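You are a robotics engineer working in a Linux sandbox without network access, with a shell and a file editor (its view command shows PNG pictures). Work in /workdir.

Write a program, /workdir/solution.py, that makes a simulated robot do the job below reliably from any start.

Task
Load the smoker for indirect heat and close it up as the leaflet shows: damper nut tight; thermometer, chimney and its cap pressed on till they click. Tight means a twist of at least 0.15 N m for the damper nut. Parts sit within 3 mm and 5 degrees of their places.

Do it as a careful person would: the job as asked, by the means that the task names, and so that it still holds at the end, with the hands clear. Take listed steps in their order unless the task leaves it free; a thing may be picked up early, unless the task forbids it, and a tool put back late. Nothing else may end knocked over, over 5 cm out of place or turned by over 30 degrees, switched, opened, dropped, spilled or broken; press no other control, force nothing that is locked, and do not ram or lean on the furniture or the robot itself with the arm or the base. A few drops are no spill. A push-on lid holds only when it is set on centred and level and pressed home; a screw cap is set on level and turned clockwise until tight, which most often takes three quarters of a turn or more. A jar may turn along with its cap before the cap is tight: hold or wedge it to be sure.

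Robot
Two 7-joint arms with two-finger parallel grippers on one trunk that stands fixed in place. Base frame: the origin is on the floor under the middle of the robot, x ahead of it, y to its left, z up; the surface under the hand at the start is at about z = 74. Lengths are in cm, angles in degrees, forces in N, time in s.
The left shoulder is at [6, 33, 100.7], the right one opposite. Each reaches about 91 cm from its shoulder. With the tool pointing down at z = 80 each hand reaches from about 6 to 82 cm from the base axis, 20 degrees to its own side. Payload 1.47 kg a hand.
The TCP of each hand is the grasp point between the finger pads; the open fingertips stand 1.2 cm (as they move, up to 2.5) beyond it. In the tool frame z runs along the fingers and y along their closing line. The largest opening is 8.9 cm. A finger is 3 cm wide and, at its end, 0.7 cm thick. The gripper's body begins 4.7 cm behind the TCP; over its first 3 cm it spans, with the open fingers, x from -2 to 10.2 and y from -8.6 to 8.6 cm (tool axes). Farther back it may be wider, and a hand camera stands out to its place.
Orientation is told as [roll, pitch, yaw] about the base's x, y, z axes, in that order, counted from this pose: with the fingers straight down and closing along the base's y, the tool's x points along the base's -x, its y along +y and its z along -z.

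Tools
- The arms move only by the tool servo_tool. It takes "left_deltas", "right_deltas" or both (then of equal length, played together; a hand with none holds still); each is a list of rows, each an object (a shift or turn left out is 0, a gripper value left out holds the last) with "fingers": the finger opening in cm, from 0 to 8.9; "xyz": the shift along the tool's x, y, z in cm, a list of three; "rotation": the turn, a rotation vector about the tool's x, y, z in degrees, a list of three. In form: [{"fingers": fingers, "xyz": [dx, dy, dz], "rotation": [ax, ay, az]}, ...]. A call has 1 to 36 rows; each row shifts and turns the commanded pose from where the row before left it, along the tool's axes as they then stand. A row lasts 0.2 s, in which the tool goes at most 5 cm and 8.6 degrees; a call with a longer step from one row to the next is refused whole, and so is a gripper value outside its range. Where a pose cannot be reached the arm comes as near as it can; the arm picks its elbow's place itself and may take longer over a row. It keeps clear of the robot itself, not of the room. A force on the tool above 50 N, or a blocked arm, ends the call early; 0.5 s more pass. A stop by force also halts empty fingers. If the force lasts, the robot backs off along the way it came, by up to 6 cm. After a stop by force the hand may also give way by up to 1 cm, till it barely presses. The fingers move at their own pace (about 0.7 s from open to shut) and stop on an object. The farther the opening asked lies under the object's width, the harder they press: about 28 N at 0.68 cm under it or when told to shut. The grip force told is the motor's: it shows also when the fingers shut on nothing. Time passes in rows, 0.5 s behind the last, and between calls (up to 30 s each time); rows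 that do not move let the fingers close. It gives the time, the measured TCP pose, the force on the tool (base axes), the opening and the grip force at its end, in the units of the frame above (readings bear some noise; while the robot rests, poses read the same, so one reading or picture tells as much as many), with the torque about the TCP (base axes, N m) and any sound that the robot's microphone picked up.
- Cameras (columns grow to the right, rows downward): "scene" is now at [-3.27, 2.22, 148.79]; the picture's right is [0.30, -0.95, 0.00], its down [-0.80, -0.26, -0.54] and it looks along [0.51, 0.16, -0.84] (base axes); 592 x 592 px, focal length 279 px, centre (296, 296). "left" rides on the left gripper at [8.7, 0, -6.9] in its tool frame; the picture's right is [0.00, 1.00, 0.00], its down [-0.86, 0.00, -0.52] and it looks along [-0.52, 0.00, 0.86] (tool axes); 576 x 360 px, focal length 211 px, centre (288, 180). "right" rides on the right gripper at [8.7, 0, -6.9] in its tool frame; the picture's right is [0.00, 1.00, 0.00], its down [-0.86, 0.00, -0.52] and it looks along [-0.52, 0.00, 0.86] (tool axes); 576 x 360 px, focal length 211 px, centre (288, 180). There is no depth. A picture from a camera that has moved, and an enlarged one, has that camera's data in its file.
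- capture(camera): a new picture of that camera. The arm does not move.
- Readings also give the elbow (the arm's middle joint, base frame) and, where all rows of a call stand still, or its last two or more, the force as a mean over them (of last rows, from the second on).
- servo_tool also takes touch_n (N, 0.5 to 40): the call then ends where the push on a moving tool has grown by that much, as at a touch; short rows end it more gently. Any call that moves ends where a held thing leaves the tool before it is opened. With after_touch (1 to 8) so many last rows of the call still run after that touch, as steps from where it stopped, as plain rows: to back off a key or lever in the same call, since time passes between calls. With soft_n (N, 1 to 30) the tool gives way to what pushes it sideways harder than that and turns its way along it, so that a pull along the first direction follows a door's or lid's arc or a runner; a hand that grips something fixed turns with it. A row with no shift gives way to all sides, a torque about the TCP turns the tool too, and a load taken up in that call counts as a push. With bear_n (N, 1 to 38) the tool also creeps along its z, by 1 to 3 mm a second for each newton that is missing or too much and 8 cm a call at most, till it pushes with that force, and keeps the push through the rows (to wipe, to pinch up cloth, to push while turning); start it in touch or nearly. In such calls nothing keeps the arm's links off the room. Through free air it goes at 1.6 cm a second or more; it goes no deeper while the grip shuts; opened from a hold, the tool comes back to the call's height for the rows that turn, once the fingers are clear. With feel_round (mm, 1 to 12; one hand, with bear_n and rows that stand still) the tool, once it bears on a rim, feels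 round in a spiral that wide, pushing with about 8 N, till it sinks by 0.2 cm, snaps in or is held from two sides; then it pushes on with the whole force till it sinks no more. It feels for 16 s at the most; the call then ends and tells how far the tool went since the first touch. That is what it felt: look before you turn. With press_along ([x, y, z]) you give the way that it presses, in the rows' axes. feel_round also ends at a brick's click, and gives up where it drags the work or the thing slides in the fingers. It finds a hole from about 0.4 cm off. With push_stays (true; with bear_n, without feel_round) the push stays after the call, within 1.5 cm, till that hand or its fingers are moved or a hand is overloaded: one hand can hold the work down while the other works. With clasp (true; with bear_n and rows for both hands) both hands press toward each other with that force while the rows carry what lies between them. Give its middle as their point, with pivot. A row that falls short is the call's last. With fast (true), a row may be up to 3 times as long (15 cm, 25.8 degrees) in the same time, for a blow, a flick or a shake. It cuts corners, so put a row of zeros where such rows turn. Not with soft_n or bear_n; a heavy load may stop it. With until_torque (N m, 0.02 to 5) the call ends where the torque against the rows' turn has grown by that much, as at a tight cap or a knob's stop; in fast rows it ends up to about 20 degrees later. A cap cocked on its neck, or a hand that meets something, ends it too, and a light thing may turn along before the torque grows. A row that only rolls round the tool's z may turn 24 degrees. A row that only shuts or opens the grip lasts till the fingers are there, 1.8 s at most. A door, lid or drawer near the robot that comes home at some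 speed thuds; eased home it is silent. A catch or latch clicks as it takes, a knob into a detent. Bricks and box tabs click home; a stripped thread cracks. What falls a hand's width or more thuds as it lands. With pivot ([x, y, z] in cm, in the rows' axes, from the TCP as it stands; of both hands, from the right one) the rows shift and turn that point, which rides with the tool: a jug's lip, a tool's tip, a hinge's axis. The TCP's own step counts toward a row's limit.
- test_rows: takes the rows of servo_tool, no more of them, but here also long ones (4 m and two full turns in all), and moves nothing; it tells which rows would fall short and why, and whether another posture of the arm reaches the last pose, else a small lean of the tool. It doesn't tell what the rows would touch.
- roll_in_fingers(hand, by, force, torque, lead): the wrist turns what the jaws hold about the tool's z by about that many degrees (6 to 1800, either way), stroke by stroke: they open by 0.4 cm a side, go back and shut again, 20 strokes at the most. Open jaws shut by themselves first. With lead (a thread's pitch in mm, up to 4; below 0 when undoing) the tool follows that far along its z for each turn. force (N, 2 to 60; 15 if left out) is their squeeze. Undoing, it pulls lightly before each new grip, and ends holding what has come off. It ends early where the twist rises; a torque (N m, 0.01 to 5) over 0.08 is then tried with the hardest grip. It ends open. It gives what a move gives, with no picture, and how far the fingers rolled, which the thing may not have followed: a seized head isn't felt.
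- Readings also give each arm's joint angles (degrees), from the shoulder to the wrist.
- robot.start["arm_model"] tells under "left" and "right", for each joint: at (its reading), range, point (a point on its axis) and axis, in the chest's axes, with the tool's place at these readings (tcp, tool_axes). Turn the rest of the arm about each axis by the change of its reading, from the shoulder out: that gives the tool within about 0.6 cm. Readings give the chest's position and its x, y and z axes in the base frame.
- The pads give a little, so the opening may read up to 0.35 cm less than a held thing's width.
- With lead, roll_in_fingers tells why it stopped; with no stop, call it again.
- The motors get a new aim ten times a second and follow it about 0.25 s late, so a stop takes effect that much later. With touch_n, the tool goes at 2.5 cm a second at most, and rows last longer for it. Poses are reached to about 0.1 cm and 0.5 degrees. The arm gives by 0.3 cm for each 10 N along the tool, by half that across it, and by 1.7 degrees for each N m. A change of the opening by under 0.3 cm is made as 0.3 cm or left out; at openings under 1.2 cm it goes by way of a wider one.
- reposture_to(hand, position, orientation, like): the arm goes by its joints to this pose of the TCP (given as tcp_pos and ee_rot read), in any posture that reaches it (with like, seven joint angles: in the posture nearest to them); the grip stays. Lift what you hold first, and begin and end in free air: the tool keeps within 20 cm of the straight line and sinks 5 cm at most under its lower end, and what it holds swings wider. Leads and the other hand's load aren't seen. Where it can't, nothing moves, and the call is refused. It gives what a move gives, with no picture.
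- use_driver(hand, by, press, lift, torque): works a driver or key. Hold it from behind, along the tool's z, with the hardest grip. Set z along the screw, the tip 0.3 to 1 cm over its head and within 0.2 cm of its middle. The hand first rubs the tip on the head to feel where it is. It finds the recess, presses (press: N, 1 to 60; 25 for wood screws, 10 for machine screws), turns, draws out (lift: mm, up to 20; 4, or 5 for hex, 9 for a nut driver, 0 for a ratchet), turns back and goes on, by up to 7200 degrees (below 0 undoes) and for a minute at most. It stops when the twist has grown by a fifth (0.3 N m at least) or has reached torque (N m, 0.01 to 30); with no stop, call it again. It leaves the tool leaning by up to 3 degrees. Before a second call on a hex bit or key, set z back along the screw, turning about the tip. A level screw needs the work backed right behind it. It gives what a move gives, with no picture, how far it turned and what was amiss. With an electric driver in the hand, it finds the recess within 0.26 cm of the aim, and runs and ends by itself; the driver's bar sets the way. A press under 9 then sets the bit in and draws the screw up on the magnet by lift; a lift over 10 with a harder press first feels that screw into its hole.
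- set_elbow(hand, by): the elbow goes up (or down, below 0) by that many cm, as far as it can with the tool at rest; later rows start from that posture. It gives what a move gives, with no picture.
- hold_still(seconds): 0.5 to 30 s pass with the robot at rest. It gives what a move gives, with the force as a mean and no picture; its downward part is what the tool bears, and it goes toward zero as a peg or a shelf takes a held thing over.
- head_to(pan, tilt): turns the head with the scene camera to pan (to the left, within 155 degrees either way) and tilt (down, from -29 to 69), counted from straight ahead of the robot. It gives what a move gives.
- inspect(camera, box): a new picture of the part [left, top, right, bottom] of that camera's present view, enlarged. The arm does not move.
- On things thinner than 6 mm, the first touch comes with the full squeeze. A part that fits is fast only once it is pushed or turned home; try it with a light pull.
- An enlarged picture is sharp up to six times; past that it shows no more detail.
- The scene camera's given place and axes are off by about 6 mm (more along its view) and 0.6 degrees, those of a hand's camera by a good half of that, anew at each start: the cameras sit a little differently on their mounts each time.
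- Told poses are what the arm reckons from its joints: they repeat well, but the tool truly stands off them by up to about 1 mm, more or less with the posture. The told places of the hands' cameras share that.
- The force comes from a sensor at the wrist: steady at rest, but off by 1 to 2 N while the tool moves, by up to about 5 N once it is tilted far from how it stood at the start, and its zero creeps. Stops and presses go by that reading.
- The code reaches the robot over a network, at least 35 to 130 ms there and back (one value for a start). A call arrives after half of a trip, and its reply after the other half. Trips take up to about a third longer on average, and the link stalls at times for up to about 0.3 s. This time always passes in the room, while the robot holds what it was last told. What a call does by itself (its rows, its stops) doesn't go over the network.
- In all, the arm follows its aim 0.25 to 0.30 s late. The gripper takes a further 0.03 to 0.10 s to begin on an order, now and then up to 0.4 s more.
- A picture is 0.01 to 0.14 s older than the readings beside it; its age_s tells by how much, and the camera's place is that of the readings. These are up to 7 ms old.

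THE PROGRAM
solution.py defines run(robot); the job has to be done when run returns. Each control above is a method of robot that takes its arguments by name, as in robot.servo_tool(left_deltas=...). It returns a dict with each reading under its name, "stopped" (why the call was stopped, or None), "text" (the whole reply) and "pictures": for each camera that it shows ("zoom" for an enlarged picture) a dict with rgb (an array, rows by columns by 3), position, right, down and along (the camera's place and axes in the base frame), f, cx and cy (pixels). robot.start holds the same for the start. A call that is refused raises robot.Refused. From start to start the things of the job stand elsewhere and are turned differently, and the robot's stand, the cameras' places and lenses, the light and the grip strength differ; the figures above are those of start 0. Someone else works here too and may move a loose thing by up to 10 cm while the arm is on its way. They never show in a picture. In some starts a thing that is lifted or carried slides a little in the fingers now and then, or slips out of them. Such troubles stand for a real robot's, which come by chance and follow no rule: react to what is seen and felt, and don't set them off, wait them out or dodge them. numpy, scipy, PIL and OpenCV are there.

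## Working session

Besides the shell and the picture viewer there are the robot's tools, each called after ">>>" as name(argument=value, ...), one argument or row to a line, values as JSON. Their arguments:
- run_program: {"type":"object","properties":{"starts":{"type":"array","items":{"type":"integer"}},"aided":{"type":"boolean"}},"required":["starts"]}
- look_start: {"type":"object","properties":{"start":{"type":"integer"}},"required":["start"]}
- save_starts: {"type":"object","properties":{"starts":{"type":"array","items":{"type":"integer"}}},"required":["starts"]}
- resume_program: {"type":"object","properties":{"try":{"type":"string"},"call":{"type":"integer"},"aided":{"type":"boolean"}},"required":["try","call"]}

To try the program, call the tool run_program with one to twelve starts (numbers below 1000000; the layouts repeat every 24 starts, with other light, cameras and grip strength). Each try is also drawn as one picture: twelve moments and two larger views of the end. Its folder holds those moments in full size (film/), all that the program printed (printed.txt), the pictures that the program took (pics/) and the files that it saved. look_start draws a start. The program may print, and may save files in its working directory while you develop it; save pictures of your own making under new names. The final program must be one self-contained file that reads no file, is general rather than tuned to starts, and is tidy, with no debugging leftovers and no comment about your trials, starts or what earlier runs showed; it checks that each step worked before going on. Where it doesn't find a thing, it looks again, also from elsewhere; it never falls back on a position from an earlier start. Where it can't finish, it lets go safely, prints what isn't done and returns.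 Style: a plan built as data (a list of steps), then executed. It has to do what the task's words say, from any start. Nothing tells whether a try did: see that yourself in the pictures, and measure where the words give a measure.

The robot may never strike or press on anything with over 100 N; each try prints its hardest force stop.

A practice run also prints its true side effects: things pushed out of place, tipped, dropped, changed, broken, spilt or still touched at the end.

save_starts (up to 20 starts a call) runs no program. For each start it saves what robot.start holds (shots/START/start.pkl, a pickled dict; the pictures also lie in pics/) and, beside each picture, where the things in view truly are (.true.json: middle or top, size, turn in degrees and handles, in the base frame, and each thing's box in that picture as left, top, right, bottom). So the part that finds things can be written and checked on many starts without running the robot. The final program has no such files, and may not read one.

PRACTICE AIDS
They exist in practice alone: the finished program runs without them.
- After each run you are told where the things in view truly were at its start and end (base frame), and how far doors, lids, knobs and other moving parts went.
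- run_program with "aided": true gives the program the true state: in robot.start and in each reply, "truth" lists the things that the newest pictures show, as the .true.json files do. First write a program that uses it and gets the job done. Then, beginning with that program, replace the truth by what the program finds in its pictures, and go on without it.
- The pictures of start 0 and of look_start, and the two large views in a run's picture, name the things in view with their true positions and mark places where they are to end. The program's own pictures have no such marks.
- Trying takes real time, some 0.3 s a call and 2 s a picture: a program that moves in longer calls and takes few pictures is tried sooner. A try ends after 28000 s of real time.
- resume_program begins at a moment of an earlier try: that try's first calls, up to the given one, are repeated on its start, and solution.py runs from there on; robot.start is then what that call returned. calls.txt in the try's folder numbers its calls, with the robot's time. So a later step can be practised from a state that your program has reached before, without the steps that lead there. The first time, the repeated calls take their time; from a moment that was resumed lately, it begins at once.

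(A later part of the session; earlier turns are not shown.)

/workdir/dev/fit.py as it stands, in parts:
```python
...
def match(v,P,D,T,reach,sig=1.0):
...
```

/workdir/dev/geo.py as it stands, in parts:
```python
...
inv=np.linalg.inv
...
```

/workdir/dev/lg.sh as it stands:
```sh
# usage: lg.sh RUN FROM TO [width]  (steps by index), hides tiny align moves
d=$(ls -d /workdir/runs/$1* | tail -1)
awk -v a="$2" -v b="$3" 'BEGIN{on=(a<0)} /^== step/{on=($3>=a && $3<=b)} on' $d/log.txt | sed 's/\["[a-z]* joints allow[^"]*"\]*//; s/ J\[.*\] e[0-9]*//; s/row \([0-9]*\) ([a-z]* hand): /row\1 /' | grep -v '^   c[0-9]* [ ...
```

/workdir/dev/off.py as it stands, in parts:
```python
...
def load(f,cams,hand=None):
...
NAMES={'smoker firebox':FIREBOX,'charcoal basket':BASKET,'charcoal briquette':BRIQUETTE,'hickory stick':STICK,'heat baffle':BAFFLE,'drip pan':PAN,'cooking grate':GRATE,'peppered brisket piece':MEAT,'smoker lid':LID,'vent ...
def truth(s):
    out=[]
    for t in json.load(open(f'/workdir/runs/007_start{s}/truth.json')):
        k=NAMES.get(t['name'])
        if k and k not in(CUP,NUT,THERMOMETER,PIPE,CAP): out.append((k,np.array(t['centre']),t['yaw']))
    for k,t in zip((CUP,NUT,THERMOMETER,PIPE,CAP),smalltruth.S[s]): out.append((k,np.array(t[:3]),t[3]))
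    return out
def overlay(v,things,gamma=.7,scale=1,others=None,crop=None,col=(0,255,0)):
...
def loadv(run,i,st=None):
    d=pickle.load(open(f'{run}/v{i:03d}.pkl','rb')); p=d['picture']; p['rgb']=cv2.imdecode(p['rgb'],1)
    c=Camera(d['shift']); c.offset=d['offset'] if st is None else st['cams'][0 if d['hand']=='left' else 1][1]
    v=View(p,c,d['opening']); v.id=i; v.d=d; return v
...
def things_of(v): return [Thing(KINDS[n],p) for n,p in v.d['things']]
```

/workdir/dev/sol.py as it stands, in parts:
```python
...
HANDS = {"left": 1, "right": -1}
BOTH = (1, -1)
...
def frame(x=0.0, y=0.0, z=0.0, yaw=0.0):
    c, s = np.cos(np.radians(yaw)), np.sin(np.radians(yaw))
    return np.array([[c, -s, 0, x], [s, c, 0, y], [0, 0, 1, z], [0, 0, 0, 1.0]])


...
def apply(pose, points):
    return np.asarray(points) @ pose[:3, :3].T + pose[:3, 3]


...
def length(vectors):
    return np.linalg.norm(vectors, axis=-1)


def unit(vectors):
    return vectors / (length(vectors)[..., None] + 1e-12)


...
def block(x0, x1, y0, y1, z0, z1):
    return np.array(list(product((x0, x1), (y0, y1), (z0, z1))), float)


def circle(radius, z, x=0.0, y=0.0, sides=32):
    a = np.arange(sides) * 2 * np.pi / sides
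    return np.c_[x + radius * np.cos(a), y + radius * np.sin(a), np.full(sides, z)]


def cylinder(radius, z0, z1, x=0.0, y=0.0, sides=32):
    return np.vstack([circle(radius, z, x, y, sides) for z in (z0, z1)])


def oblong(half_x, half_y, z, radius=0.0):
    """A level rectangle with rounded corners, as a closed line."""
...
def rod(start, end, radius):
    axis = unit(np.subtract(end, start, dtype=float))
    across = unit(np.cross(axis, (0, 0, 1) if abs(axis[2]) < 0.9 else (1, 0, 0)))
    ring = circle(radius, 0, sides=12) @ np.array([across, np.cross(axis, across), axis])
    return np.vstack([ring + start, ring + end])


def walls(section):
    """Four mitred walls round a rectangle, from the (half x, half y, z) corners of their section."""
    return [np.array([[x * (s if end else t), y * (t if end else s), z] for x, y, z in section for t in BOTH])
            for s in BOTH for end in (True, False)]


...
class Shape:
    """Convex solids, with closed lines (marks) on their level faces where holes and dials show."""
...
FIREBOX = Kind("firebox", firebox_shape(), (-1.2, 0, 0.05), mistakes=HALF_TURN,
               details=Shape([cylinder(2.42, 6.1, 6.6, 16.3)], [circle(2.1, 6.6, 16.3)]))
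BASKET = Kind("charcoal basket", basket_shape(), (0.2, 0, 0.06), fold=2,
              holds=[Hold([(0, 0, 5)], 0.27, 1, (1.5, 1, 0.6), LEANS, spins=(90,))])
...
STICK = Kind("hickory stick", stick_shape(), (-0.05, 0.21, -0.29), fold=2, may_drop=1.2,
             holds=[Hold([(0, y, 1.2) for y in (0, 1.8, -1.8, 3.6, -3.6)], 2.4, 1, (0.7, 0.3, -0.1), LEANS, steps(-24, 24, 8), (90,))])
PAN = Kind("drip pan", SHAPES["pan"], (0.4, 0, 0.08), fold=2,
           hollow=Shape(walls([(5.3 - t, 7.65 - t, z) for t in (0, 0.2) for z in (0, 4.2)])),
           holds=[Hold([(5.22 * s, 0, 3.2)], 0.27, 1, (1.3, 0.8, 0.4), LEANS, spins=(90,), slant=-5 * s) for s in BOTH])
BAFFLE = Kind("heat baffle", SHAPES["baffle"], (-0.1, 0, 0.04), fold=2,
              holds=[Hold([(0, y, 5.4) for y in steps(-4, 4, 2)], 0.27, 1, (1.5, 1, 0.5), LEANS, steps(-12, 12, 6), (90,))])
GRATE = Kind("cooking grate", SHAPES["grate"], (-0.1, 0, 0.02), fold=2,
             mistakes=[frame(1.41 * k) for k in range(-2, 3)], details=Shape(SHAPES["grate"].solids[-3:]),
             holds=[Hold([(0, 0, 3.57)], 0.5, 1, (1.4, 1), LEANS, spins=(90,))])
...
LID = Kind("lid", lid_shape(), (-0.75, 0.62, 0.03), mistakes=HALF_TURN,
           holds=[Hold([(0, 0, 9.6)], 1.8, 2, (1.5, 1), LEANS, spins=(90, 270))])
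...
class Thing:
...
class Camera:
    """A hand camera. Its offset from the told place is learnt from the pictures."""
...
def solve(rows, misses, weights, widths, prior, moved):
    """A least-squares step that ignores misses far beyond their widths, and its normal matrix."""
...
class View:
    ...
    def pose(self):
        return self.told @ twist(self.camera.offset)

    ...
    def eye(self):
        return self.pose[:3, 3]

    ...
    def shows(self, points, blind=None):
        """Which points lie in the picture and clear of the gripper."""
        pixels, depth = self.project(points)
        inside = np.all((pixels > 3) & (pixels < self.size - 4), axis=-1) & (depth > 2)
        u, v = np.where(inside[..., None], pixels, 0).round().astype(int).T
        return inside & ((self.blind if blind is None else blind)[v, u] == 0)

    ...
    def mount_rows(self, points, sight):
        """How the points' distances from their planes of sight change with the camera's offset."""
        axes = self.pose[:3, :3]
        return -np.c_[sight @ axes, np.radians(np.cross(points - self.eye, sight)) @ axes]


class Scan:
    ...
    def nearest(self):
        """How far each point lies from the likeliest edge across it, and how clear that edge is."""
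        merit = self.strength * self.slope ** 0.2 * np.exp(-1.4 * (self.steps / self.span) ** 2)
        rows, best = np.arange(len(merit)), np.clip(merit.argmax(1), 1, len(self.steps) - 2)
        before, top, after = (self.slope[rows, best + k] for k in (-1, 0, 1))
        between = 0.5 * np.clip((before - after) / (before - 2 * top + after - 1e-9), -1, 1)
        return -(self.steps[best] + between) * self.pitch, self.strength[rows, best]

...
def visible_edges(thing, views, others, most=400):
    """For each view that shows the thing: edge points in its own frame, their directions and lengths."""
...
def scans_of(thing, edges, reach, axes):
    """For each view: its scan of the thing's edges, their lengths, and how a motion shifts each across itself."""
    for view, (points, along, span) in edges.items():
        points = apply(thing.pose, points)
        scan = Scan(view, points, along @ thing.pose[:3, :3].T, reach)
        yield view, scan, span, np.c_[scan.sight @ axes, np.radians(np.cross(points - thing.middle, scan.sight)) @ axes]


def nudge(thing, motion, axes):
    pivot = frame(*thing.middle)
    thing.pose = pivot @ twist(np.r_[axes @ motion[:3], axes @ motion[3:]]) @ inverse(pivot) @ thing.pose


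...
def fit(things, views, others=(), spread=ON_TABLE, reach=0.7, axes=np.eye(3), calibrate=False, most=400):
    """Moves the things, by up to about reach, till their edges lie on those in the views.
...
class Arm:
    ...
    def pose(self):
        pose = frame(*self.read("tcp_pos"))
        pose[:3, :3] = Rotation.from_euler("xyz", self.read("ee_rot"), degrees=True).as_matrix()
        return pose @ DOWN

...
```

```bash
cd /workdir; cat dev/off.py; sed -n 1,40p dev/mont.py; python - <<'E'
import pickle
d=pickle.load(open('/workdir/runs/017_start24/v092.pkl','rb'))
for t in d['truth']:
    if 'baffle' in t['name'] or 'firebox' in t['name'] or 'grate' in t['name']: print(t)
E
```

```text
"""offline helpers"""
import sys,pickle,json,time,glob
sys.path.insert(0,'/workdir/dev')
from sol import *
from geo import sheet
import smalltruth
np.set_printoptions(precision=2,suppress=True,linewidth=160)
def tool_of(t,e):
    T=frame(*t); T[:3,:3]=Rotation.from_euler('xyz',e,degrees=True).as_matrix()@np.diag([-1.,1,-1]); return T
ST={}
def load(f,cams,hand=None):
    d=pickle.load(open(f,'rb'))
    for h,(t,e,w) in d['tcp'].items():
        if np.linalg.norm(np.array(t)-d['position'])<12:
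            import os
            st=os.path.dirname(f)+'/start.pkl'
            if not os.path.exists(st): st='/workdir/shots/0/start.pkl'
            if st not in ST: ST[st]=pickle.load(open(st,'rb'))
            S=ST[st]; cams[h].shift=S['pictures'][h]['position']-(tool_of(S[h+'_tcp_pos'],S[h+'_ee_rot'])@CAMERA_MOUNT)[:3,3]
            v=View(d,cams[h],w); v.hand=h; v.opening=w; v.rgb=d['rgb']; v.name=f; return v
NAMES={'smoker firebox':FIREBOX,'charcoal basket':BASKET,'charcoal briquette':BRIQUETTE,'hickory stick':STICK,'heat baffle':BAFFLE,'drip pan':PAN,'cooking grate':GRATE,'peppered brisket piece':MEAT,'smoker lid':LID,'vent damper':DAMPER,'grease cup':CUP,'damper nut':NUT,'lid thermometer':THERMOMETER,'chimney pipe':PIPE,'chimney cap':CAP,'fittings board':BOARD}
def truth(s):
    out=[]
    for t in json.load(open(f'/workdir/runs/007_start{s}/truth.json')):
        k=NAMES.get(t['name'])
        if k and k not in(CUP,NUT,THERMOMETER,PIPE,CAP): out.append((k,np.array(t['centre']),t['yaw']))
    for k,t in zip((CUP,NUT,THERMOMETER,PIPE,CAP),smalltruth.S[s]): out.append((k,np.array(t[:3]),t[3]))
    return out
def overlay(v,things,gamma=.7,scale=1,others=None,crop=None,col=(0,255,0)):
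    rgb=np.clip((v.image/16)**2,0,255)
    im=cv2.resize((255*(rgb/255.)**gamma).astype(np.uint8),None,fx=scale,fy=scale,interpolation=cv2.INTER_CUBIC); allp=[]
    for t in things:
        e=visible_edges(t,[v],things if others is None else others,2000).get(v)
        if e is None: continue
        uv=(v.project(apply(t.pose,e[0]))[0]+.5)*scale-.5; allp.append(uv)
        for u in uv: cv2.circle(im,tuple(np.round(u*16).astype(int)),8,col,-1,cv2.LINE_AA,4)
    c,_=cv2.findContours(cv2.resize(v.blind,None,fx=scale,fy=scale,interpolation=cv2.INTER_NEAREST),cv2.RETR_LIST,cv2.CHAIN_APPROX_SIMPLE); cv2.drawContours(im,c,-1,(0,160,255),1)
    if crop and allp:
        uv=np.vstack(allp); a=np.maximum(uv.min(0)-crop,0).astype(int); b=(uv.max(0)+crop).astype(int); im=im[a[1]:b[1],a[0]:b[0]]
    return im
def loadv(run,i,st=None):
    d=pickle.load(open(f'{run}/v{i:03d}.pkl','rb')); p=d['picture']; p['rgb']=cv2.imdecode(p['rgb'],1)
    c=Camera(d['shift']); c.offset=d['offset'] if st is None else st['cams'][0 if d['hand']=='left' else 1][1]
    v=View(p,c,d['opening']); v.id=i; v.d=d; return v
KINDS={k.name:k for k in list(NAMES.values())+[BENCH]}
def things_of(v): return [Thing(KINDS[n],p) for n,p in v.d['things']]
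import sys
from PIL import Image, ImageDraw
import numpy as np
def mont(files,out,cols=2,scale=1.0,gamma=1.0):
    ims=[Image.open(f).convert('RGB') for f in files]
    w=max(i.width for i in ims); h=max(i.height for i in ims)
    w=int(w*scale); h=int(h*scale)
    W=Image.new('RGB',(w*cols,h*((len(ims)+cols-1)//cols)))
    for k,(f,im) in enumerate(zip(files,ims)):
        im=im.resize((int(im.width*scale),int(im.height*scale)),Image.LANCZOS)
        if gamma!=1: im=Image.fromarray((255*(np.asarray(im)/255.)**gamma).astype(np.uint8))
        ImageDraw.Draw(im).text((3,3),'/'.join(f.split('/')[-2:])[-34:],fill=(255,255,0))
        W.paste(im,((k%cols)*w,(k//cols)*h))
    W.save(out)
if __name__=='__main__':
    mont(sys.argv[4:],'/tmp/m.png',int(sys.argv[1]),float(sys.argv[2]),float(sys.argv[3]))
{'name': 'smoker firebox', 'centre': [50.5, 10.6, 80.1], 'size': [32.8, 19.1, 12.3], 'yaw': -90.0, 'tilt': 0, 'foot_top_z': [74.0, 86.3]}
{'name': 'heat baffle', 'centre': [50.2, 13.1, 87.6], 'size': [2.6, 16.0, 6.4], 'yaw': -90.0, 'tilt': 1, 'foot_top_z': [84.3, 90.8]}
{'name': 'cooking grate', 'centre': [49.3, -21.7, 75.9], 'size': [26.0, 17.1, 3.8], 'yaw': -89.0, 'tilt': 0, 'foot_top_z': [74.0, 77.8]}
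```

```bash
cd /workdir/dev; python - <<'E'
from off import *
ims=[]
for run,i,ks in (('017_start24',88,[BAFFLE]),('017_start24',92,[BAFFLE,FIREBOX]),('017_start29',128,[GRATE,FIREBOX]),('017_start26',129,[LID,FIREBOX])):
    v=loadv('../runs/'+run,i); T=things_of(v)
    ims.append(overlay(v,[t for t in T if t.kind in ks],.55,1.4,T))
h=max(i.shape[0] for i in ims); w=max(i.shape[1] for i in ims)
W=np.zeros((2*h,2*w,3),np.uint8)
for k,im in enumerate(ims): W[k//2*h:k//2*h+im.shape[0],k%2*w:k%2*w+im.shape[1]]=im
cv2.imwrite('/tmp/m.png',W[...,::-1]); print(W.shape)
E
```

```text
(1008, 1612, 3)
```

View /tmp/m.png

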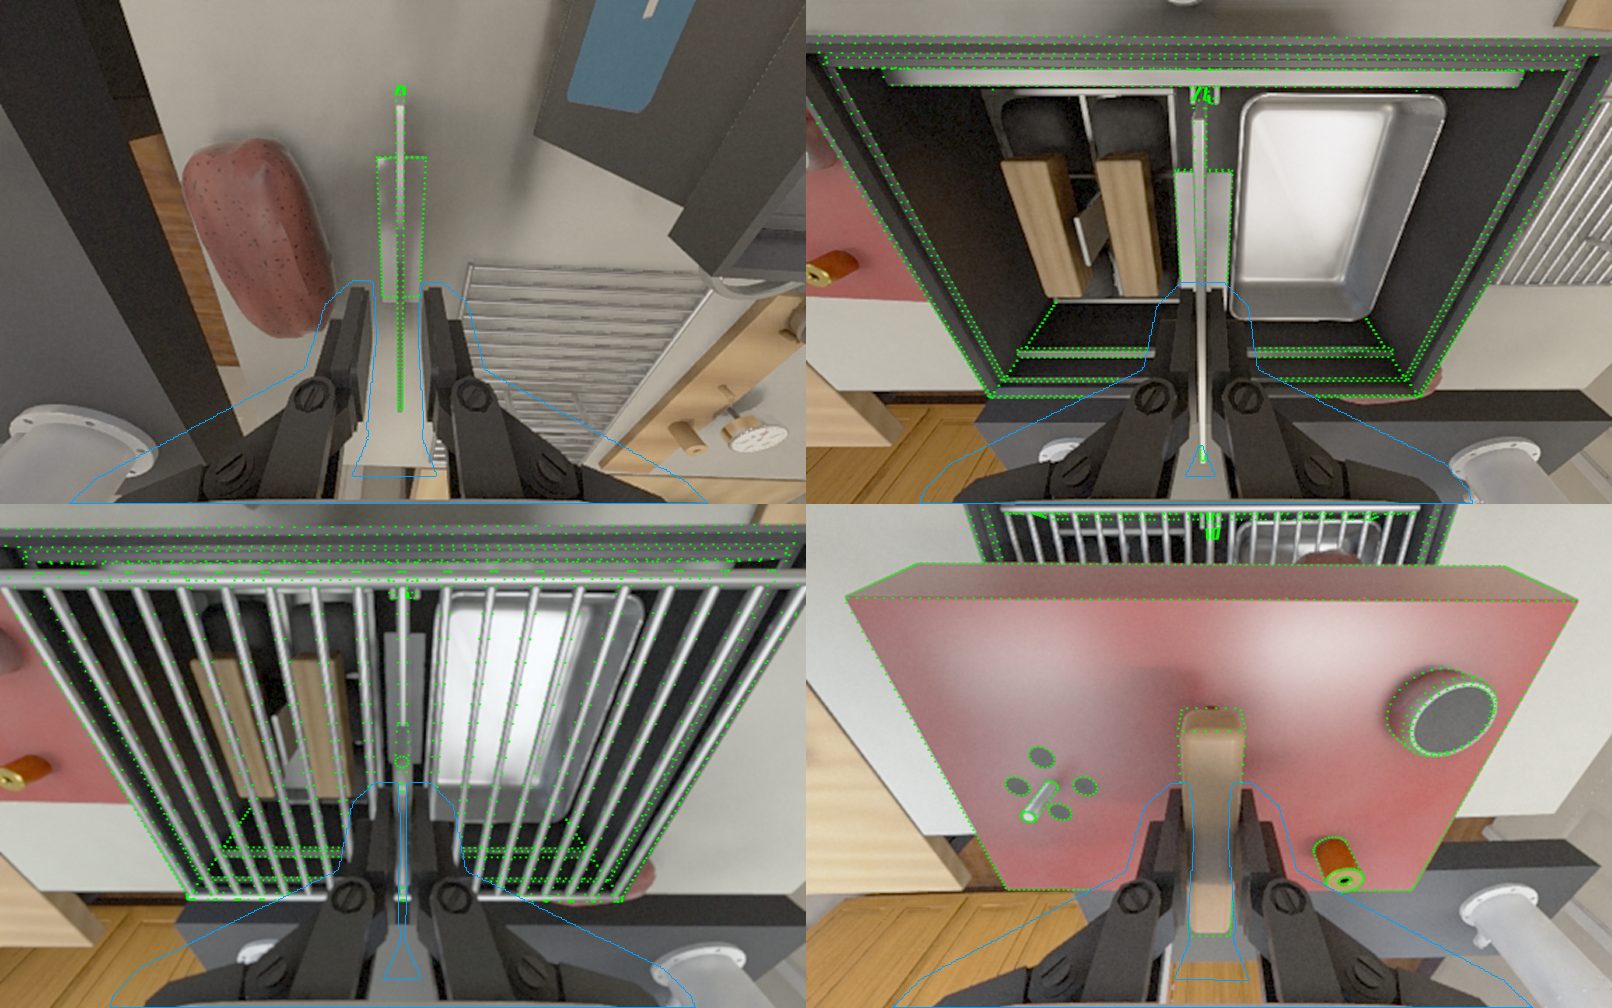

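```bash
cd /workdir/dev; cat > best.py <<'E'
"""best.py KIND n : closest/sharpest views of a kind over runs"""
from off import *
def cands(kind,runs,score):
    out=[]
    for run in runs:
        for f in sorted(glob.glob(run+'/v*.pkl')):
            d=pickle.load(open(f,'rb')); p=d['picture']
            for n,P in d['things']:
                if n==kind.name:
                    m=apply(P,kind.shape.middle); r=m-p['position']; z=r@p['along']
                    if z>3:
                        u=p['f']*(r@p['right'])/z+p['cx']; w=p['f']*(r@p['down'])/z+p['cy']
                        if 60<u<516 and 40<w<260: out.append((score(P,r,p['f']/z),run,int(f[-7:-4])))
    return sorted(out,reverse=True)
E
python - <<'E'
from best import *
c=cands(BAFFLE,glob.glob('../runs/017*'),lambda P,r,s:s*abs(unit(r)@P[:3,0])*(P[2,3]<74.5))
print(c[:6]); ims=[]
for _,run,i in c[:4]:
    v=loadv(run,i); T=things_of(v); B=[t for t in T if t.kind is BAFFLE]
    im=overlay(v,B,.7,3,T,crop=25); ims.append(cv2.resize(im,None,fx=min(600/im.shape[1],330/im.shape[0]),fy=min(600/im.shape[1],330/im.shape[0]),interpolation=cv2.INTER_AREA))
W=np.zeros((660,1200,3),np.uint8)
for k,im in enumerate(ims): W[k//2*330:k//2*330+im.shape[0],k%2*600:k%2*600+im.shape[1]]=im
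cv2.imwrite('/tmp/m.png',W[...,::-1])
E
ls ../runs/008_start0 | head -80 | tr '\n' ' '
```

```text
[(np.float64(5.680026000178265), '../runs/017_start29', 97), (np.float64(5.6019080189628045), '../runs/017_start33', 106), (np.float64(5.03520117805437), '../runs/017_start29', 104), (np.float64(5.002852717897783), '../runs/017_start29', 96), (np.float64(4.975942365016696), '../runs/017_start24', 85), (np.float64(4.7965863686954755), '../runs/017_start24', 71)]
Lb0.pkl Lb0.png Lb0c0.pkl Lb0c0.png Lb0c0z.pkl Lb0c0z.png Lb0c1.pkl Lb0c1.png Lb0c1z.pkl Lb0c1z.png Lb0c2.pkl Lb0c2.png Lb0c2z.pkl Lb0c2z.png Lb0c3.pkl Lb0c3.png Lb0c3z.pkl Lb0c3z.png Lb0g0.pkl Lb0g0.png Lb0g0z.pkl Lb0g0z.png Lb0g1.pkl Lb0g1.png Lb0g1z.pkl Lb0g1z.png Lb0z.pkl Lb0z.png Lb1.pkl Lb1.png Lb1z.pkl Lb1z.png Lb2.pkl Lb2.png Lb2c0.pkl Lb2c0.png Lb2c0z.pkl Lb2c0z.png Lb2c1.pkl Lb2c1.png Lb2c1z.pkl Lb2c1z.png Lb2c2.pkl Lb2c2.png Lb2c2z.pkl Lb2c2z.png Lb2c3.pkl Lb2c3.png Lb2c3z.pkl Lb2c3z.png Lb2g0.pkl Lb2g0.png Lb2g0z.pkl Lb2g0z.png Lb2g1.pkl Lb2g1.png Lb2g1z.pkl Lb2g1z.png Lb2z.pkl Lb2z.png Lb3.pkl Lb3.png Lb3z.pkl Lb3z.png Lb4.pkl Lb4.png Lb4c0.pkl Lb4c0.png Lb4c0z.pkl Lb4c0z.png Lb4c1.pkl Lb4c1.png Lb4c1z.pkl Lb4c1z.png Lb4c2.pkl Lb4c2.png Lb4c2z.pkl Lb4c2z.png Lb4c3.pkl Lb4c3.png 
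```

View /tmp/m.png

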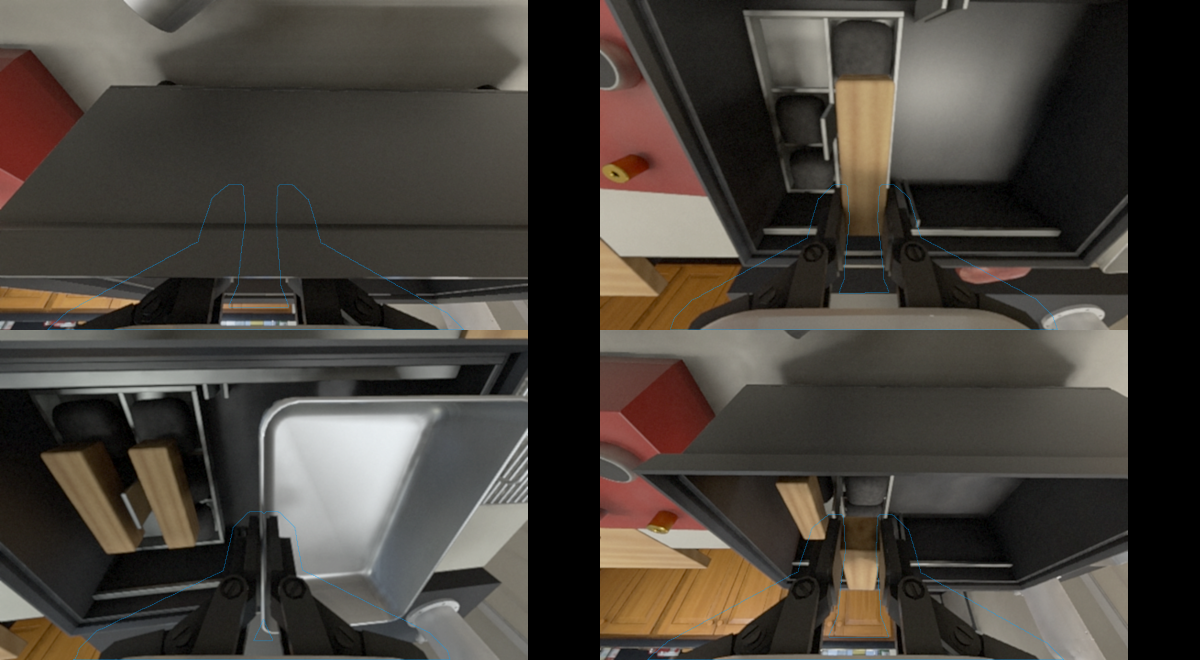

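```bash
cd /workdir/dev; python - <<'E'
from best import *
cams={h:Camera() for h in HANDS}
B=Thing(BAFFLE,frame(36.2,-7.3,74,4)); out=[]
for f in glob.glob('../runs/00[568]_start0/*.pkl')+glob.glob('../runs/015_start0/[lr]*.pkl'):
    try: v=load(f,cams)
    except Exception as e: continue
    if v is None: continue
    if v.shows(apply(B.pose,BAFFLE.shape.corners)).mean()>.7:
        r=B.middle-v.eye; out.append((v.focal/length(r)*abs(unit(r)@B.pose[:3,0]),f,v))
out.sort(key=lambda x:-x[0]); print([(round(a,1),f) for a,f,v in out[:6]]); ims=[]
for _,f,v in out[:4]:
    b=Thing(BAFFLE,B.pose); fit([b],[v]); im=overlay(v,[b],.8,3,crop=25); s=min(600/im.shape[1],330/im.shape[0]); ims.append(cv2.resize(im,None,fx=s,fy=s,interpolation=cv2.INTER_AREA))
W=np.zeros((660,1200,3),np.uint8)
for k,im in enumerate(ims): W[k//2*330:k//2*330+im.shape[0],k%2*600:k%2*600+im.shape[1]]=im
cv2.imwrite('/tmp/m.png',W[...,::-1])
E
```

```text
[(np.float64(16.6), '../runs/008_start0/Lb4c3z.pkl'), (np.float64(14.3), '../runs/008_start0/Rf1z.pkl'), (np.float64(9.9), '../runs/008_start0/Rf3z.pkl'), (np.float64(7.2), '../runs/008_start0/Rf2z.pkl'), (np.float64(6.8), '../runs/008_start0/Rs2z.pkl'), (np.float64(5.9), '../runs/005_start0/baf_az.pkl')]
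```

View /tmp/m.png

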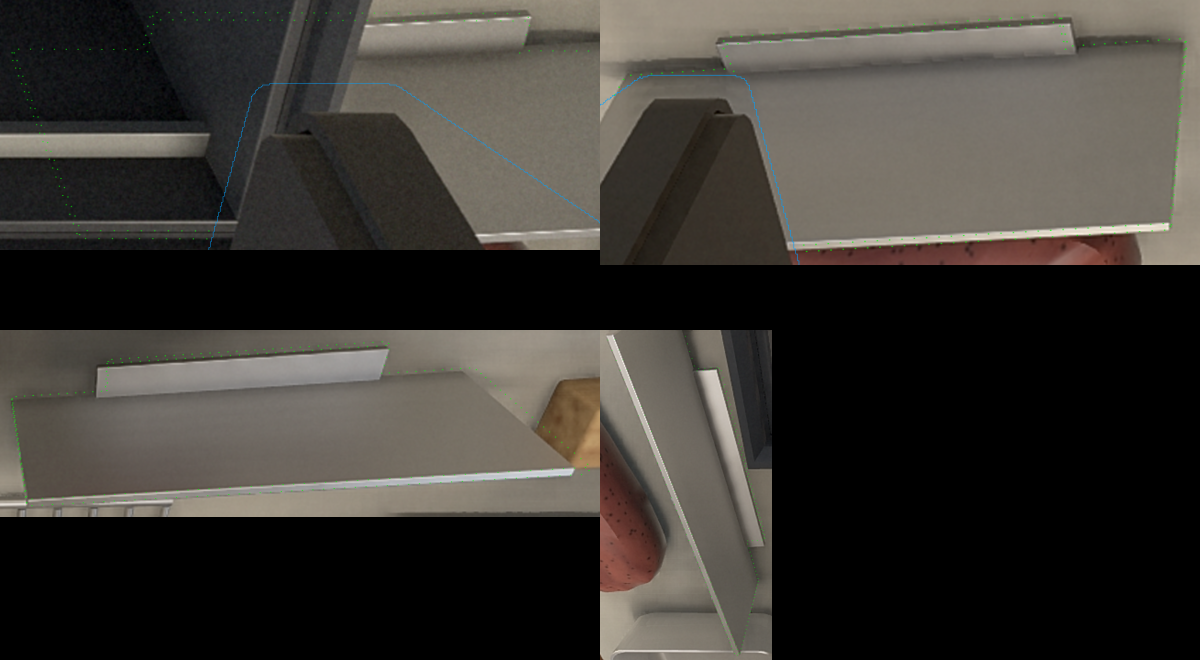

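```bash
cd /workdir/dev; cat > tune.py <<'E'
"""joint adjustment of model dimensions, thing poses and camera offsets over saved views"""
from off import *
from scipy.spatial import cKDTree
from types import SimpleNamespace as NS
def firebox(p):
    lip=walls([(14.05,9.55,p.lz0),(14.05,9.55,12.3),(13.5+p.lt,9+p.lt,12.3),(13.5+p.li,9+p.li,p.lz1),(13.5+p.li,9+p.li,p.lz0)])
    body=walls([(13.5-t,9-t,z) for t in (0,p.wall) for z in (p.z0,p.top)])
    rails=[block(-p.rx,p.rx,p.ry*s,8.8*s,p.rz0,p.rz) for s in BOTH]
    guides=[np.array([[x*t,y*s,z] for y in (p.gy,8.8) for x,z in ((p.g0,2.9),(p.g1,2.9),(p.g1,p.gz),(p.g2,p.gz),(p.g0,p.gz0))]) for s in BOTH for t in BOTH]
    return Shape(lip+body+rails+guides+[block(-13.3,13.3,-8.8,8.8,p.z0,p.fl),cylinder(p.ro,p.cz0,p.cz,p.cx)],[circle(p.ri,p.cz,p.cx)],spacing=.4)
def basket(p):
    rim=walls([(p.x-t,p.y-t,z) for t in (0,p.w) for z in (0,p.h)])
    d=[block(-p.d,p.d,-7.5,7.5,0,p.dh)]+[block(-5.2,5.2,y-p.d,y+p.d,0,p.dh) for y in (p.dy,-p.dy)]
    return Shape(rim+d+[block(-5.3,5.3,-7.6,7.6,0,p.fl),block(-p.t,p.t,-p.ty,p.ty,1,p.th)])
def grate(p):
    bars=[rod((p.p*k,-p.by,p.bz),(p.p*k,p.by,p.bz),p.br) for k in range(-9,10)]
    sides=[rod((-p.sx,p.sy*s,p.sz),(p.sx,p.sy*s,p.sz),p.sr) for s in BOTH]
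    h=[rod((0,-p.hy0,p.hz),(0,p.hy0,p.hz),p.hr)]+[rod((0,p.hy*s,.3),(0,p.hy*s,3),p.hr) for s in BOTH]
    return Shape(bars+sides+h,spacing=.8)
def lid(p):
    body=np.vstack([oblong(13.5,9,0),oblong(13.5,9,p.sk),oblong(p.tx,p.ty,p.h)])
    collar=np.vstack([cylinder(p.cr,p.h,p.ch,p.cx,p.cy),circle(p.cr1,p.ch1,p.cx,p.cy)])
    marks=[circle(p.vr,p.h,p.sx+dx,dy,16) for dx,dy in ((p.v,0),(-p.v,0),(0,p.v),(0,-p.v))]+[circle(p.oh,p.oz,p.ox,p.oy,12),circle(p.ci,p.ch1,p.cx,p.cy)]
    return Shape([body,cylinder(p.sr,p.h,p.sz,p.sx,0,16),cylinder(p.orr,p.h,p.oz,p.ox,p.oy),collar,block(-p.hx,p.hx,-p.hy,p.hy,p.hz0,p.hz)],marks)
MODELS={
 FIREBOX:(firebox,dict(lz0=11.1,lt=.35,li=.15,lz1=11.9,wall=.3,z0=2.5,top=11.5,rx=11,ry=8.1,rz0=9.5,rz=9.8,gy=7.4,g0=.2,g1=.6,g2=.4,gz=9.3,gz0=8.6,fl=3,ro=2.42,ri=2.1,cz0=6.1,cz=6.6,cx=16.3)),
 BASKET:(basket,dict(x=5.4,y=7.75,w=.3,h=2.2,d=.11,dh=1.6,dy=2.5,fl=.3,t=.1,ty=1.6,th=6)),
 BAFFLE:(lambda p:Shape([block(-p.t,p.t,-p.y,p.y,0,p.h),block(-p.fx,p.fx,-p.fy,p.fy,0,p.fh)]),dict(t=.12,y=8,h=6.4,fx=1.3,fy=4.8,fh=.25)),
 PAN:(lambda p:Shape([np.vstack([oblong(p.x,p.y,p.h,p.r),oblong(p.x0,p.y0,0,p.r0)])],[oblong(p.x-p.w,p.y-p.w,p.h,p.r-p.w)]),dict(x=5.4,y=7.75,h=4.2,r=1.2,x0=4.9,y0=7.3,r0=1,w=.15)),
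 GRATE:(grate,dict(p=1.41,by=8.3,bz=.31,br=.16,sx=13,sy=8.36,sz=.2,sr=.19,hy0=2.4,hz=3.57,hr=.22,hy=3)),
 LID:(lid,dict(sk=1.2,tx=12.35,ty=7.85,h=6.2,cr=1.6,ch=7.35,cx=8.8,cy=4,cr1=1.46,ch1=7.5,vr=.55,v=1.6,sx=-7.5,oh=.28,oz=8.2,ox=6.6,oy=-4.2,ci=1.35,sr=.3,sz=8.3,orr=.9,hx=.9,hy=5,hz0=8.8,hz=10.4)),
 STICK:(lambda p:Shape([np.vstack([block(-p.x,p.x,-p.y,p.y,p.b,p.h-p.b),block(-p.x+p.b,p.x-p.b,-p.y,p.y,0,p.h)])]),dict(x=1.2,y=4.5,h=2.4,b=.15)),
}
def gather(runs,models,limit,steps_ok):
    groups={}; cams={}
    for run in runs:
        for f in sorted(glob.glob(run+'/v*.pkl'))[:limit.get(run,999)]:
            i=int(f[-7:-4]); v=loadv(run,i); T=things_of(v)
            if i<=16: T=things_of(loadv(run,17))
            key=(run,v.d['hand']); 
            if key not in cams: cams[key]=Camera(v.d['shift']); cams[key].offset=pickle.load(open(run+'/state0.pkl','rb'))['cams'][v.d['hand']=='right'][1].copy()
            v.camera=cams[key]; v.T=T; v.image=v.image.astype(np.float32); keep=False
            for t in T:
                if t.kind in models:
                    m=t.middle-([0,0,1.25] if t.kind is FIREBOX else 0)
                    c=[x for x in v.d['truth'] or [] if NAMES.get(x['name']) is t.kind and length(x['centre']-m)<.6 and x['tilt']==0]
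                    rest=min(abs(t.pose[2,3]-z) for z in (74,77,83.8,85.5,80.1))<.02
                    if c and rest and length(t.middle-v.eye)<45:
                        e=visible_edges(t,[v],T).get(v)
                        if e is not None and e[2].sum()>2*t.kind.shape.radius:
                            g=groups.setdefault((run,t.kind,tuple(c[0]['centre'])),NS(thing=Thing(t.kind,t.pose),views=[],truth=c[0])); g.views.append(v)
    for g in groups.values():
        g.views=sorted(g.views,key=lambda v:-v.focal/length(g.thing.middle-v.eye)); g.views=g.views[:8]+g.views[8::3][:8]
    return [g for g in groups.values() if len(g.views)>=3],list(cams.values())
def adjust(groups,cams,models,reaches=(.3,.2,.15,.1,.1,.08)):
    names=[(k,n) for k,(f,p) in models.items() for n in p]; P={k:dict(p) for k,(f,p) in models.items()}
    N=len(names); views=list(dict.fromkeys(v for g in groups for v in g.views)); tot=N+6*len(cams)+3*len(groups)
    prior=np.diag(np.r_[np.full(N,.15**-2),np.tile(np.array([.1,.1,.1,.2,.2,.2])**-2.,len(cams)),np.tile([.3**-2,.3**-2,1],len(groups))]); moved=np.zeros(tot)
    for reach in reaches:
        J={}
        for k,(f,_) in models.items():
            k.shape=f(NS(**P[k])); pts=k.shape.points; J[k]=[]
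            for n in P[k]:
                q=f(NS(**{**P[k],n:P[k][n]+1e-4})).points; d=(q[cKDTree(q).query(pts)[1]]-pts)/1e-4; d[length(d)>15]=0; J[k].append(d)
            J[k]=(cKDTree(pts),np.array(J[k]))
        H=prior.copy(); b=prior@moved; sup=[]
        for gi,g in enumerate(groups):
            t=g.thing; k=t.kind; own=[i for i,(kk,n) in enumerate(names) if kk is k]
            for v in g.views:
                others=[o for o in v.T if not(o.kind is k and length(o.middle-t.middle)<1)]
                E=visible_edges(t,[v],others,900)
                for view,scan,span,rows in scans_of(t,E,reach,np.eye(3)):
                    miss,st=scan.nearest(); pts=E[v][0]; D=J[k][1][:,J[k][0].query(pts)[1]]@t.pose[:3,:3].T
                    R=np.c_[np.einsum('pnk,nk->np',D,scan.sight),v.mount_rows(apply(t.pose,pts),scan.sight),rows[:,[0,1,5]]]
                    c=cams.index(v.camera); idx=own+list(range(N+6*c,N+6*c+6))+list(range(N+6*len(cams)+3*gi,N+6*len(cams)+3*gi+3))
                    w=st*span/scan.blur**2/np.sqrt(1+span.sum()/10)/(1+(miss/max(.5*reach,1.3*scan.blur))**2)**2
                    H[np.ix_(idx,idx)]+=R.T*w@R; b[idx]+=R.T*w@miss; sup.append(np.sum(span*st*np.exp(-.5*(miss/1.5/scan.blur)**2))/span.sum())
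        step=-np.linalg.solve(H,b)*1.3; moved+=step
        for (k,n),s in zip(names,step): P[k][n]+=s
        for c,s in zip(cams,step[N:].reshape(-1)[:6*len(cams)].reshape(-1,6)): c.offset=c.offset+s
        for g,s in zip(groups,step[N+6*len(cams):].reshape(-1,3)): nudge(g.thing,np.array([s[0],s[1],0,0,0,s[2]]),np.eye(3))
        print('reach',reach,'support',round(np.mean(sup),4),flush=True)
    sd=dict(zip(names,np.sqrt(np.diag(np.linalg.inv(H)))))
    for k in models: print(k.name,' '.join(f"{n}={P[k][n]:.2f}"+('' if abs(P[k][n]-models[k][1][n])<.03 else f"({models[k][1][n]})")+('?' if sd[k,n]>.04 else '') for n in P[k]))
    print('cams moved',moved[N:N+6*len(cams)].reshape(-1,6))
if __name__=='__main__':
    runs=['../runs/017_start%d'%s for s in (24,26,29,33)]
    groups,cams=gather(runs,MODELS,dict(zip(runs,(92,130,128,85))),None); print(len(groups),sum(len(g.views) for g in groups))
    adjust(groups,cams,MODELS)
    for k in MODELS: print(k.name,[((g.thing.middle-g.truth['centre'])[:2].round(2).tolist()) for g in groups if g.thing.kind is k][:8])
E
time python tune.py
```

```text
50 487
reach 0.3 support 0.6023
reach 0.2 support 0.7111
reach 0.15 support 0.7316
reach 0.1 support 0.734
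reach 0.1 support 0.7376
reach 0.08 support 0.7383
firebox lz0=11.27(11.1) lt=0.34 li=0.12 lz1=11.73(11.9)? wall=0.29 z0=2.60(2.5) top=11.42(11.5) rx=11.01? ry=8.10 rz0=9.38(9.5) rz=9.72(9.8) gy=7.40 g0=0.19 g1=0.62 g2=0.42 gz=9.28 gz0=8.62? fl=3.00? ro=2.40 ri=2.11 cz0=6.00(6.1)? cz=6.59? cx=16.37(16.3)
charcoal basket x=5.40 y=7.75 w=0.29 h=2.05(2.2) d=0.12 dh=1.40(1.6) dy=2.47 fl=0.30? t=0.12 ty=1.58 th=5.83(6)
heat baffle t=0.14 y=7.98 h=6.29(6.4) fx=1.28 fy=4.97(4.8) fh=0.29(0.25)
drip pan x=5.34(5.4) y=7.65(7.75) h=4.14(4.2) r=1.26(1.2) x0=4.89 y0=7.26(7.3) r0=1.02? w=0.00(0.15)
cooking grate p=1.42 by=8.32? bz=0.26(0.31) br=0.10(0.16) sx=13.02? sy=8.36 sz=0.29(0.2) sr=0.15(0.19) hy0=2.40? hz=3.48(3.57) hr=0.20 hy=3.03
lid sk=1.15(1.2)? tx=12.37 ty=7.85 h=6.12(6.2) cr=1.54(1.6) ch=7.50(7.35) cx=8.80 cy=4.00 cr1=1.46? ch1=7.49 vr=0.50(0.55) v=1.60 sx=-7.52 oh=0.25(0.28) oz=8.12(8.2) ox=6.58 oy=-4.22 ci=1.29(1.35) sr=0.24(0.3) sz=8.29? orr=0.85(0.9) hx=0.86(0.9) hy=4.91(5) hz0=8.76(8.8) hz=10.24(10.4)
hickory stick x=1.18 y=4.47(4.5) h=2.30(2.4) b=-0.00(0.15)
cams moved [[ 0.01 -0.04  0.03 -0.11 -0.01  0.02]
 [ 0.07 -0.07  0.06 -0.06 -0.12 -0.04]
 [ 0.03  0.02  0.07  0.04 -0.15 -0.06]
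 [-0.05 -0.04  0.01 -0.12  0.07  0.01]
 [ 0.03  0.05  0.05  0.01  0.    0.02]
 [ 0.02 -0.08  0.01 -0.07 -0.01 -0.14]
 [-0.    0.04  0.08  0.02 -0.02  0.03]
 [-0.    0.05 -0.01  0.12 -0.01 -0.01]]
firebox [[-0.02, 0.03], [-0.02, -0.0], [0.03, 0.09], [0.03, 0.06]]
charcoal basket [[0.23, -0.03], [0.04, -0.04], [0.1, -0.04], [0.08, -0.32], [0.06, -0.03], [0.02, -0.02], [0.25, 0.03], [0.03, 0.0]]
heat baffle [[0.03, -0.01], [0.06, -0.1], [0.1, -0.09], [0.03, 0.01], [0.11, 0.09]]
drip pan [[0.06, -0.1], [0.04, 0.05], [0.05, -0.05], [-0.1, 0.01], [0.15, -0.1], [0.1, -0.15], [-0.13, -0.06]]
cooking grate [[0.05, 0.03], [-0.04, -0.15], [0.04, -0.29], [0.04, -0.02], [-0.0, -0.04]]
lid [[-0.04, 0.03], [0.04, -0.07], [0.01, 0.0], [0.03, -0.01]]
hickory stick [[-0.03, -0.01], [0.02, -0.03], [-0.02, 0.02], [0.04, -0.03], [0.06, -0.05], [0.02, -0.07], [0.04, 0.01], [0.05, -0.02]]
real	0m43.353s
user	0m42.458s
sys	0m1.127s
```

```bash
cd /workdir; cat > dev/slides.py <<'E'
import re,sys,glob,numpy as np
for run in sys.argv[1:]:
  for d in sorted(glob.glob(f'/workdir/runs/{run}*')):
    print('##',d[-11:]); seq=[]; name=None
    def flush():
        global seq
        if len(seq)>1:
            a=np.array([s[0] for s in seq]); 
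            if np.ptp(a[:4],axis=0).max()>.17 or np.ptp([s[1] for s in seq[:4]])>3: print('  ',name,[(s[2],s[0].round(2).tolist(),s[1],s[3]) for s in seq[:4]])
        seq=[]
    for l in open(d+'/log.txt'):
        if 'choose' in l: flush()
        m=re.match(r'  load v(\d+) (.*?) at.*true\[(.*)\] tilt (\d+) \(est (\d+)',l)
        if m: name=m[2]; seq.append((np.array(m[3].split(),float),int(m[4])-int(m[5]),int(m[1]),'S' if 'SLID' in l else ''))
        if 'left the tool' in l: print('   LEFT',re.sub(r' [FTJ]\[.*?\]','',l)[:130].strip())
    flush()
E
python dev/slides.py 017; sh dev/lg.sh 017_start29 2 2 | head -24
```

```text
## 017_start24
   hickory stick [(76, [3.58, 0.12, 2.79], -15, ''), (77, [3.57, 0.18, 2.84], 10, 'S'), (78, [3.6, 0.13, 2.79], 15, '')]
   cooking grate [(215, [-0.07, 0.05, 2.75], 0, 'S'), (216, [-0.01, -0.04, 2.73], 0, 'S'), (217, [-0.04, -0.08, 3.04], 0, 'S'), (218, [-0.05, -0.1, 3.07], 0, 'S')]
   brisket [(333, [-0.05, -0.06, 0.74], 0, ''), (334, [-0.03, -0.01, 0.7], -1, 'S'), (335, [-0.13, -0.02, 0.8], 7, 'S')]
## 017_start26
   heat baffle [(90, [-0.29, -0.01, 3.61], -2, 'S'), (91, [-0.32, -0.01, 3.62], 2, ''), (92, [-0.33, -0.02, 3.65], 2, ''), (93, [-0.29, -0.0, 3.64], 2, '')]
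## 017_start29
   LEFT c114 182s l 3  p[29.67,19.42,81.69] r[-0.1,0.3,81.3] w3.68 g0.1 e129 row 3 (left hand): the held thing left the tool; the comma
   LEFT c177 262s l 18  p[44.18,28.13,91.67] r[-12.3,0.4,-138.1] w3.77 g0.1 e130 row 11 (left hand): the held thing left the tool; the
   LEFT c322 458s r 13  p[35.38,20.35,91.35] r[0.0,-0.1,-179.0] w3.68 g0.1 e123 row 7 (right hand): the held thing left the tool; the c
   drip pan [(102, [0.11, 5.01, 2.79], 1, ''), (103, [0.09, 5.08, 2.77], -2, 'S'), (104, [0.08, 5.03, 2.79], 2, '')]
   brisket [(244, [-0.14, 0.08, 0.74], 0, ''), (245, [-0.23, 0.03, 0.77], 0, ''), (246, [-0.16, 0.02, 0.74], 7, 'S'), (247, [-0.12, 0.04, 0.73], 4, 'S')]
## 017_start33
   briquette [(53, [-0.09, 0.01, 2.52], 1, ''), (54, [-0.01, 0.06, 2.48], -6, 'S'), (55, [-0.04, -0.02, 2.52], 5, 'S')]
   hickory stick [(105, [3.53, 0.02, 1.77], 0, ''), (106, [3.55, 0.01, 1.73], -3, 'S'), (107, [3.57, -0.03, 1.76], 5, ''), (108, [3.56, -0.0, 1.78], 4, '')]
   hickory stick [(126, [-3.81, 0.08, 2.81], -14, ''), (127, [-3.73, 0.19, 2.84], 11, 'S'), (128, [-3.78, 0.04, 2.57], 8, ''), (129, [-3.81, 0.13, 2.6], 8, '')]
== step 2 briquette call 95 t 156.6 real 158
 choose 0.6s briquette [29.54 19.34 75.4] yaw 82 tilt 0 sup 0.76 left cost 0.84 open 6.1 drop 0.10 tilts 0/0 tip[0. 0. 1.3] to [50.58 17.89 77.3]
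c99 l 30 p[29.46,19.41,84.71] r[0.1,-0.2,81.8] F[0.4,0.0,0.6] w6.03 g0.0 
 fit v31 briquette sup 0.85 at[29.67 19.37 75.4] yaw 82.9 tilt 0.0 d[0.13 0.02 0.] r[0. 0. 0.7] | truth d[0.07 -0.03 0.] yaw -98.0 tilt 0
c103 l 12 t4 p[29.65,19.35,80.16] r[0.1,-0.2,82.8] F[0.6,-0.3,0.3] w6.03 g0.0 
 fit v32 briquette sup 0.81 at[29.64 19.42 75.4] yaw 81.5 tilt 0.0 d[-0.03 0.06 0.] r[0. -0. -1.4] | truth d[0.04 0.02 0.] yaw -98.0 tilt 0
c107 l 7 t4 p[29.62,19.45,77.76] r[-0.1,0.3,81.4] F[0.0,0.1,0.2] w6.03 g0.0 
 fit v33 briquette sup 0.84 at[29.68 19.36 75.41] yaw 81.3 tilt 2.2 d[-0.03 -0.08 0.06] r[2.5 -0.6 0.1] | truth d[-0.02 0.06 0.01] yaw -99.0 tilt 1
c113 l 3 p[29.69,19.47,78.68] r[-0.1,0.3,81.4] F[-0.1,0.3,-0.4] w4.23 g13.8 
c114 l 3 p[29.67,19.42,81.69] r[-0.1,0.3,81.3] F[0.4,0.5,0.5] w3.68 g0.1 row3 the held thing left the tool; the commanded pose is now the measured one 
briquette: the briquette left the fingers
c116 l 4 p[29.62,19.43,83.69] r[-0.1,0.3,81.3] F[0.4,0.0,0.1] w4.21 g0.0 
c117 l 4 p[29.58,19.48,89.74] r[-0.1,0.3,81.3] F[-0.1,0.2,0.3] w4.21 g0.0 
c119 l 6 p[28.75,14.0,94.12] r[0.0,1.1,80.0] F[0.4,0.0,0.6] w8.87 g0.0 
c122 l 14 p[38.1,16.54,92.61] r[0.1,-10.7,160.2] F[0.3,0.2,0.2] w8.87 g0.0 
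c125 l 12 p[36.51,25.21,92.71] r[-0.1,-10.8,-140.2] F[-0.1,0.0,0.2] w8.87 g0.2 
 fit v34,35,36 firebox sup 0.73 at[50.6 10.75 81.4] yaw -90.0 tilt 0.0 d[0.11 -0.02 -0.] r[-0. -0. -0.1] | truth d[0.1 0.15 0.05] yaw -90.0 tilt 0
 fit v35,36,34 hickory stick sup 0.67 at[35.57 17.51 75.2] yaw 170.4 tilt 0.0 d[0.06 0.02 0.] r[0. -0. 0.3] | truth d[0.07 0.01 0.] yaw -10.0 tilt 0
 fit v34,35,36 hickory stick sup 0.56 at[29.6 10.7 75.2] yaw 14.0 tilt 0.0 d[0.1 0.01 -0.] r[-0. 0. 0.1] | truth d[0.1 -0. -0.] yaw 14.0 tilt 0
 fit v35,36,34 briquette sup 0.82 at[37.27 29.45 75.4] yaw 0.5 tilt 0.0 d[0.16 0.21 -0.] r[-0. -0. -1.2] | truth d[0.07 0.15 -0.] yaw -90.0 tilt 0
 fit v36,34,35 briquette sup 0.82 at[27.99 36.45 75.4] yaw 8.6 tilt 0.0 d[0.09 0.13 -0.] r[-0. -0. 0.9] | truth d[-0.01 0.15 -0.] yaw -81.0 tilt 0
 fit v36,34,35 briquette sup 0.83 at[29.83 28.86 75.4] yaw 47.3 tilt 0.0 d[0.12 0.12 -0.] r[-0. -0. -0.7] | truth d[0.03 0.06 -0.] yaw 138.0 tilt 0
 search 1 least 0.55 0.2s: briquette [31.15 19.41 75.4] yaw 80 tilt 0 sup 0.80
 choose 0.5s briquette [29.83 28.86 75.4] yaw 47 tilt 0 sup 0.83 left cost 1.67 open 6.1 drop 0.10 tilts 0/0 tip[0. 0. 1.3] to [50.7 17.88 77.3]
```

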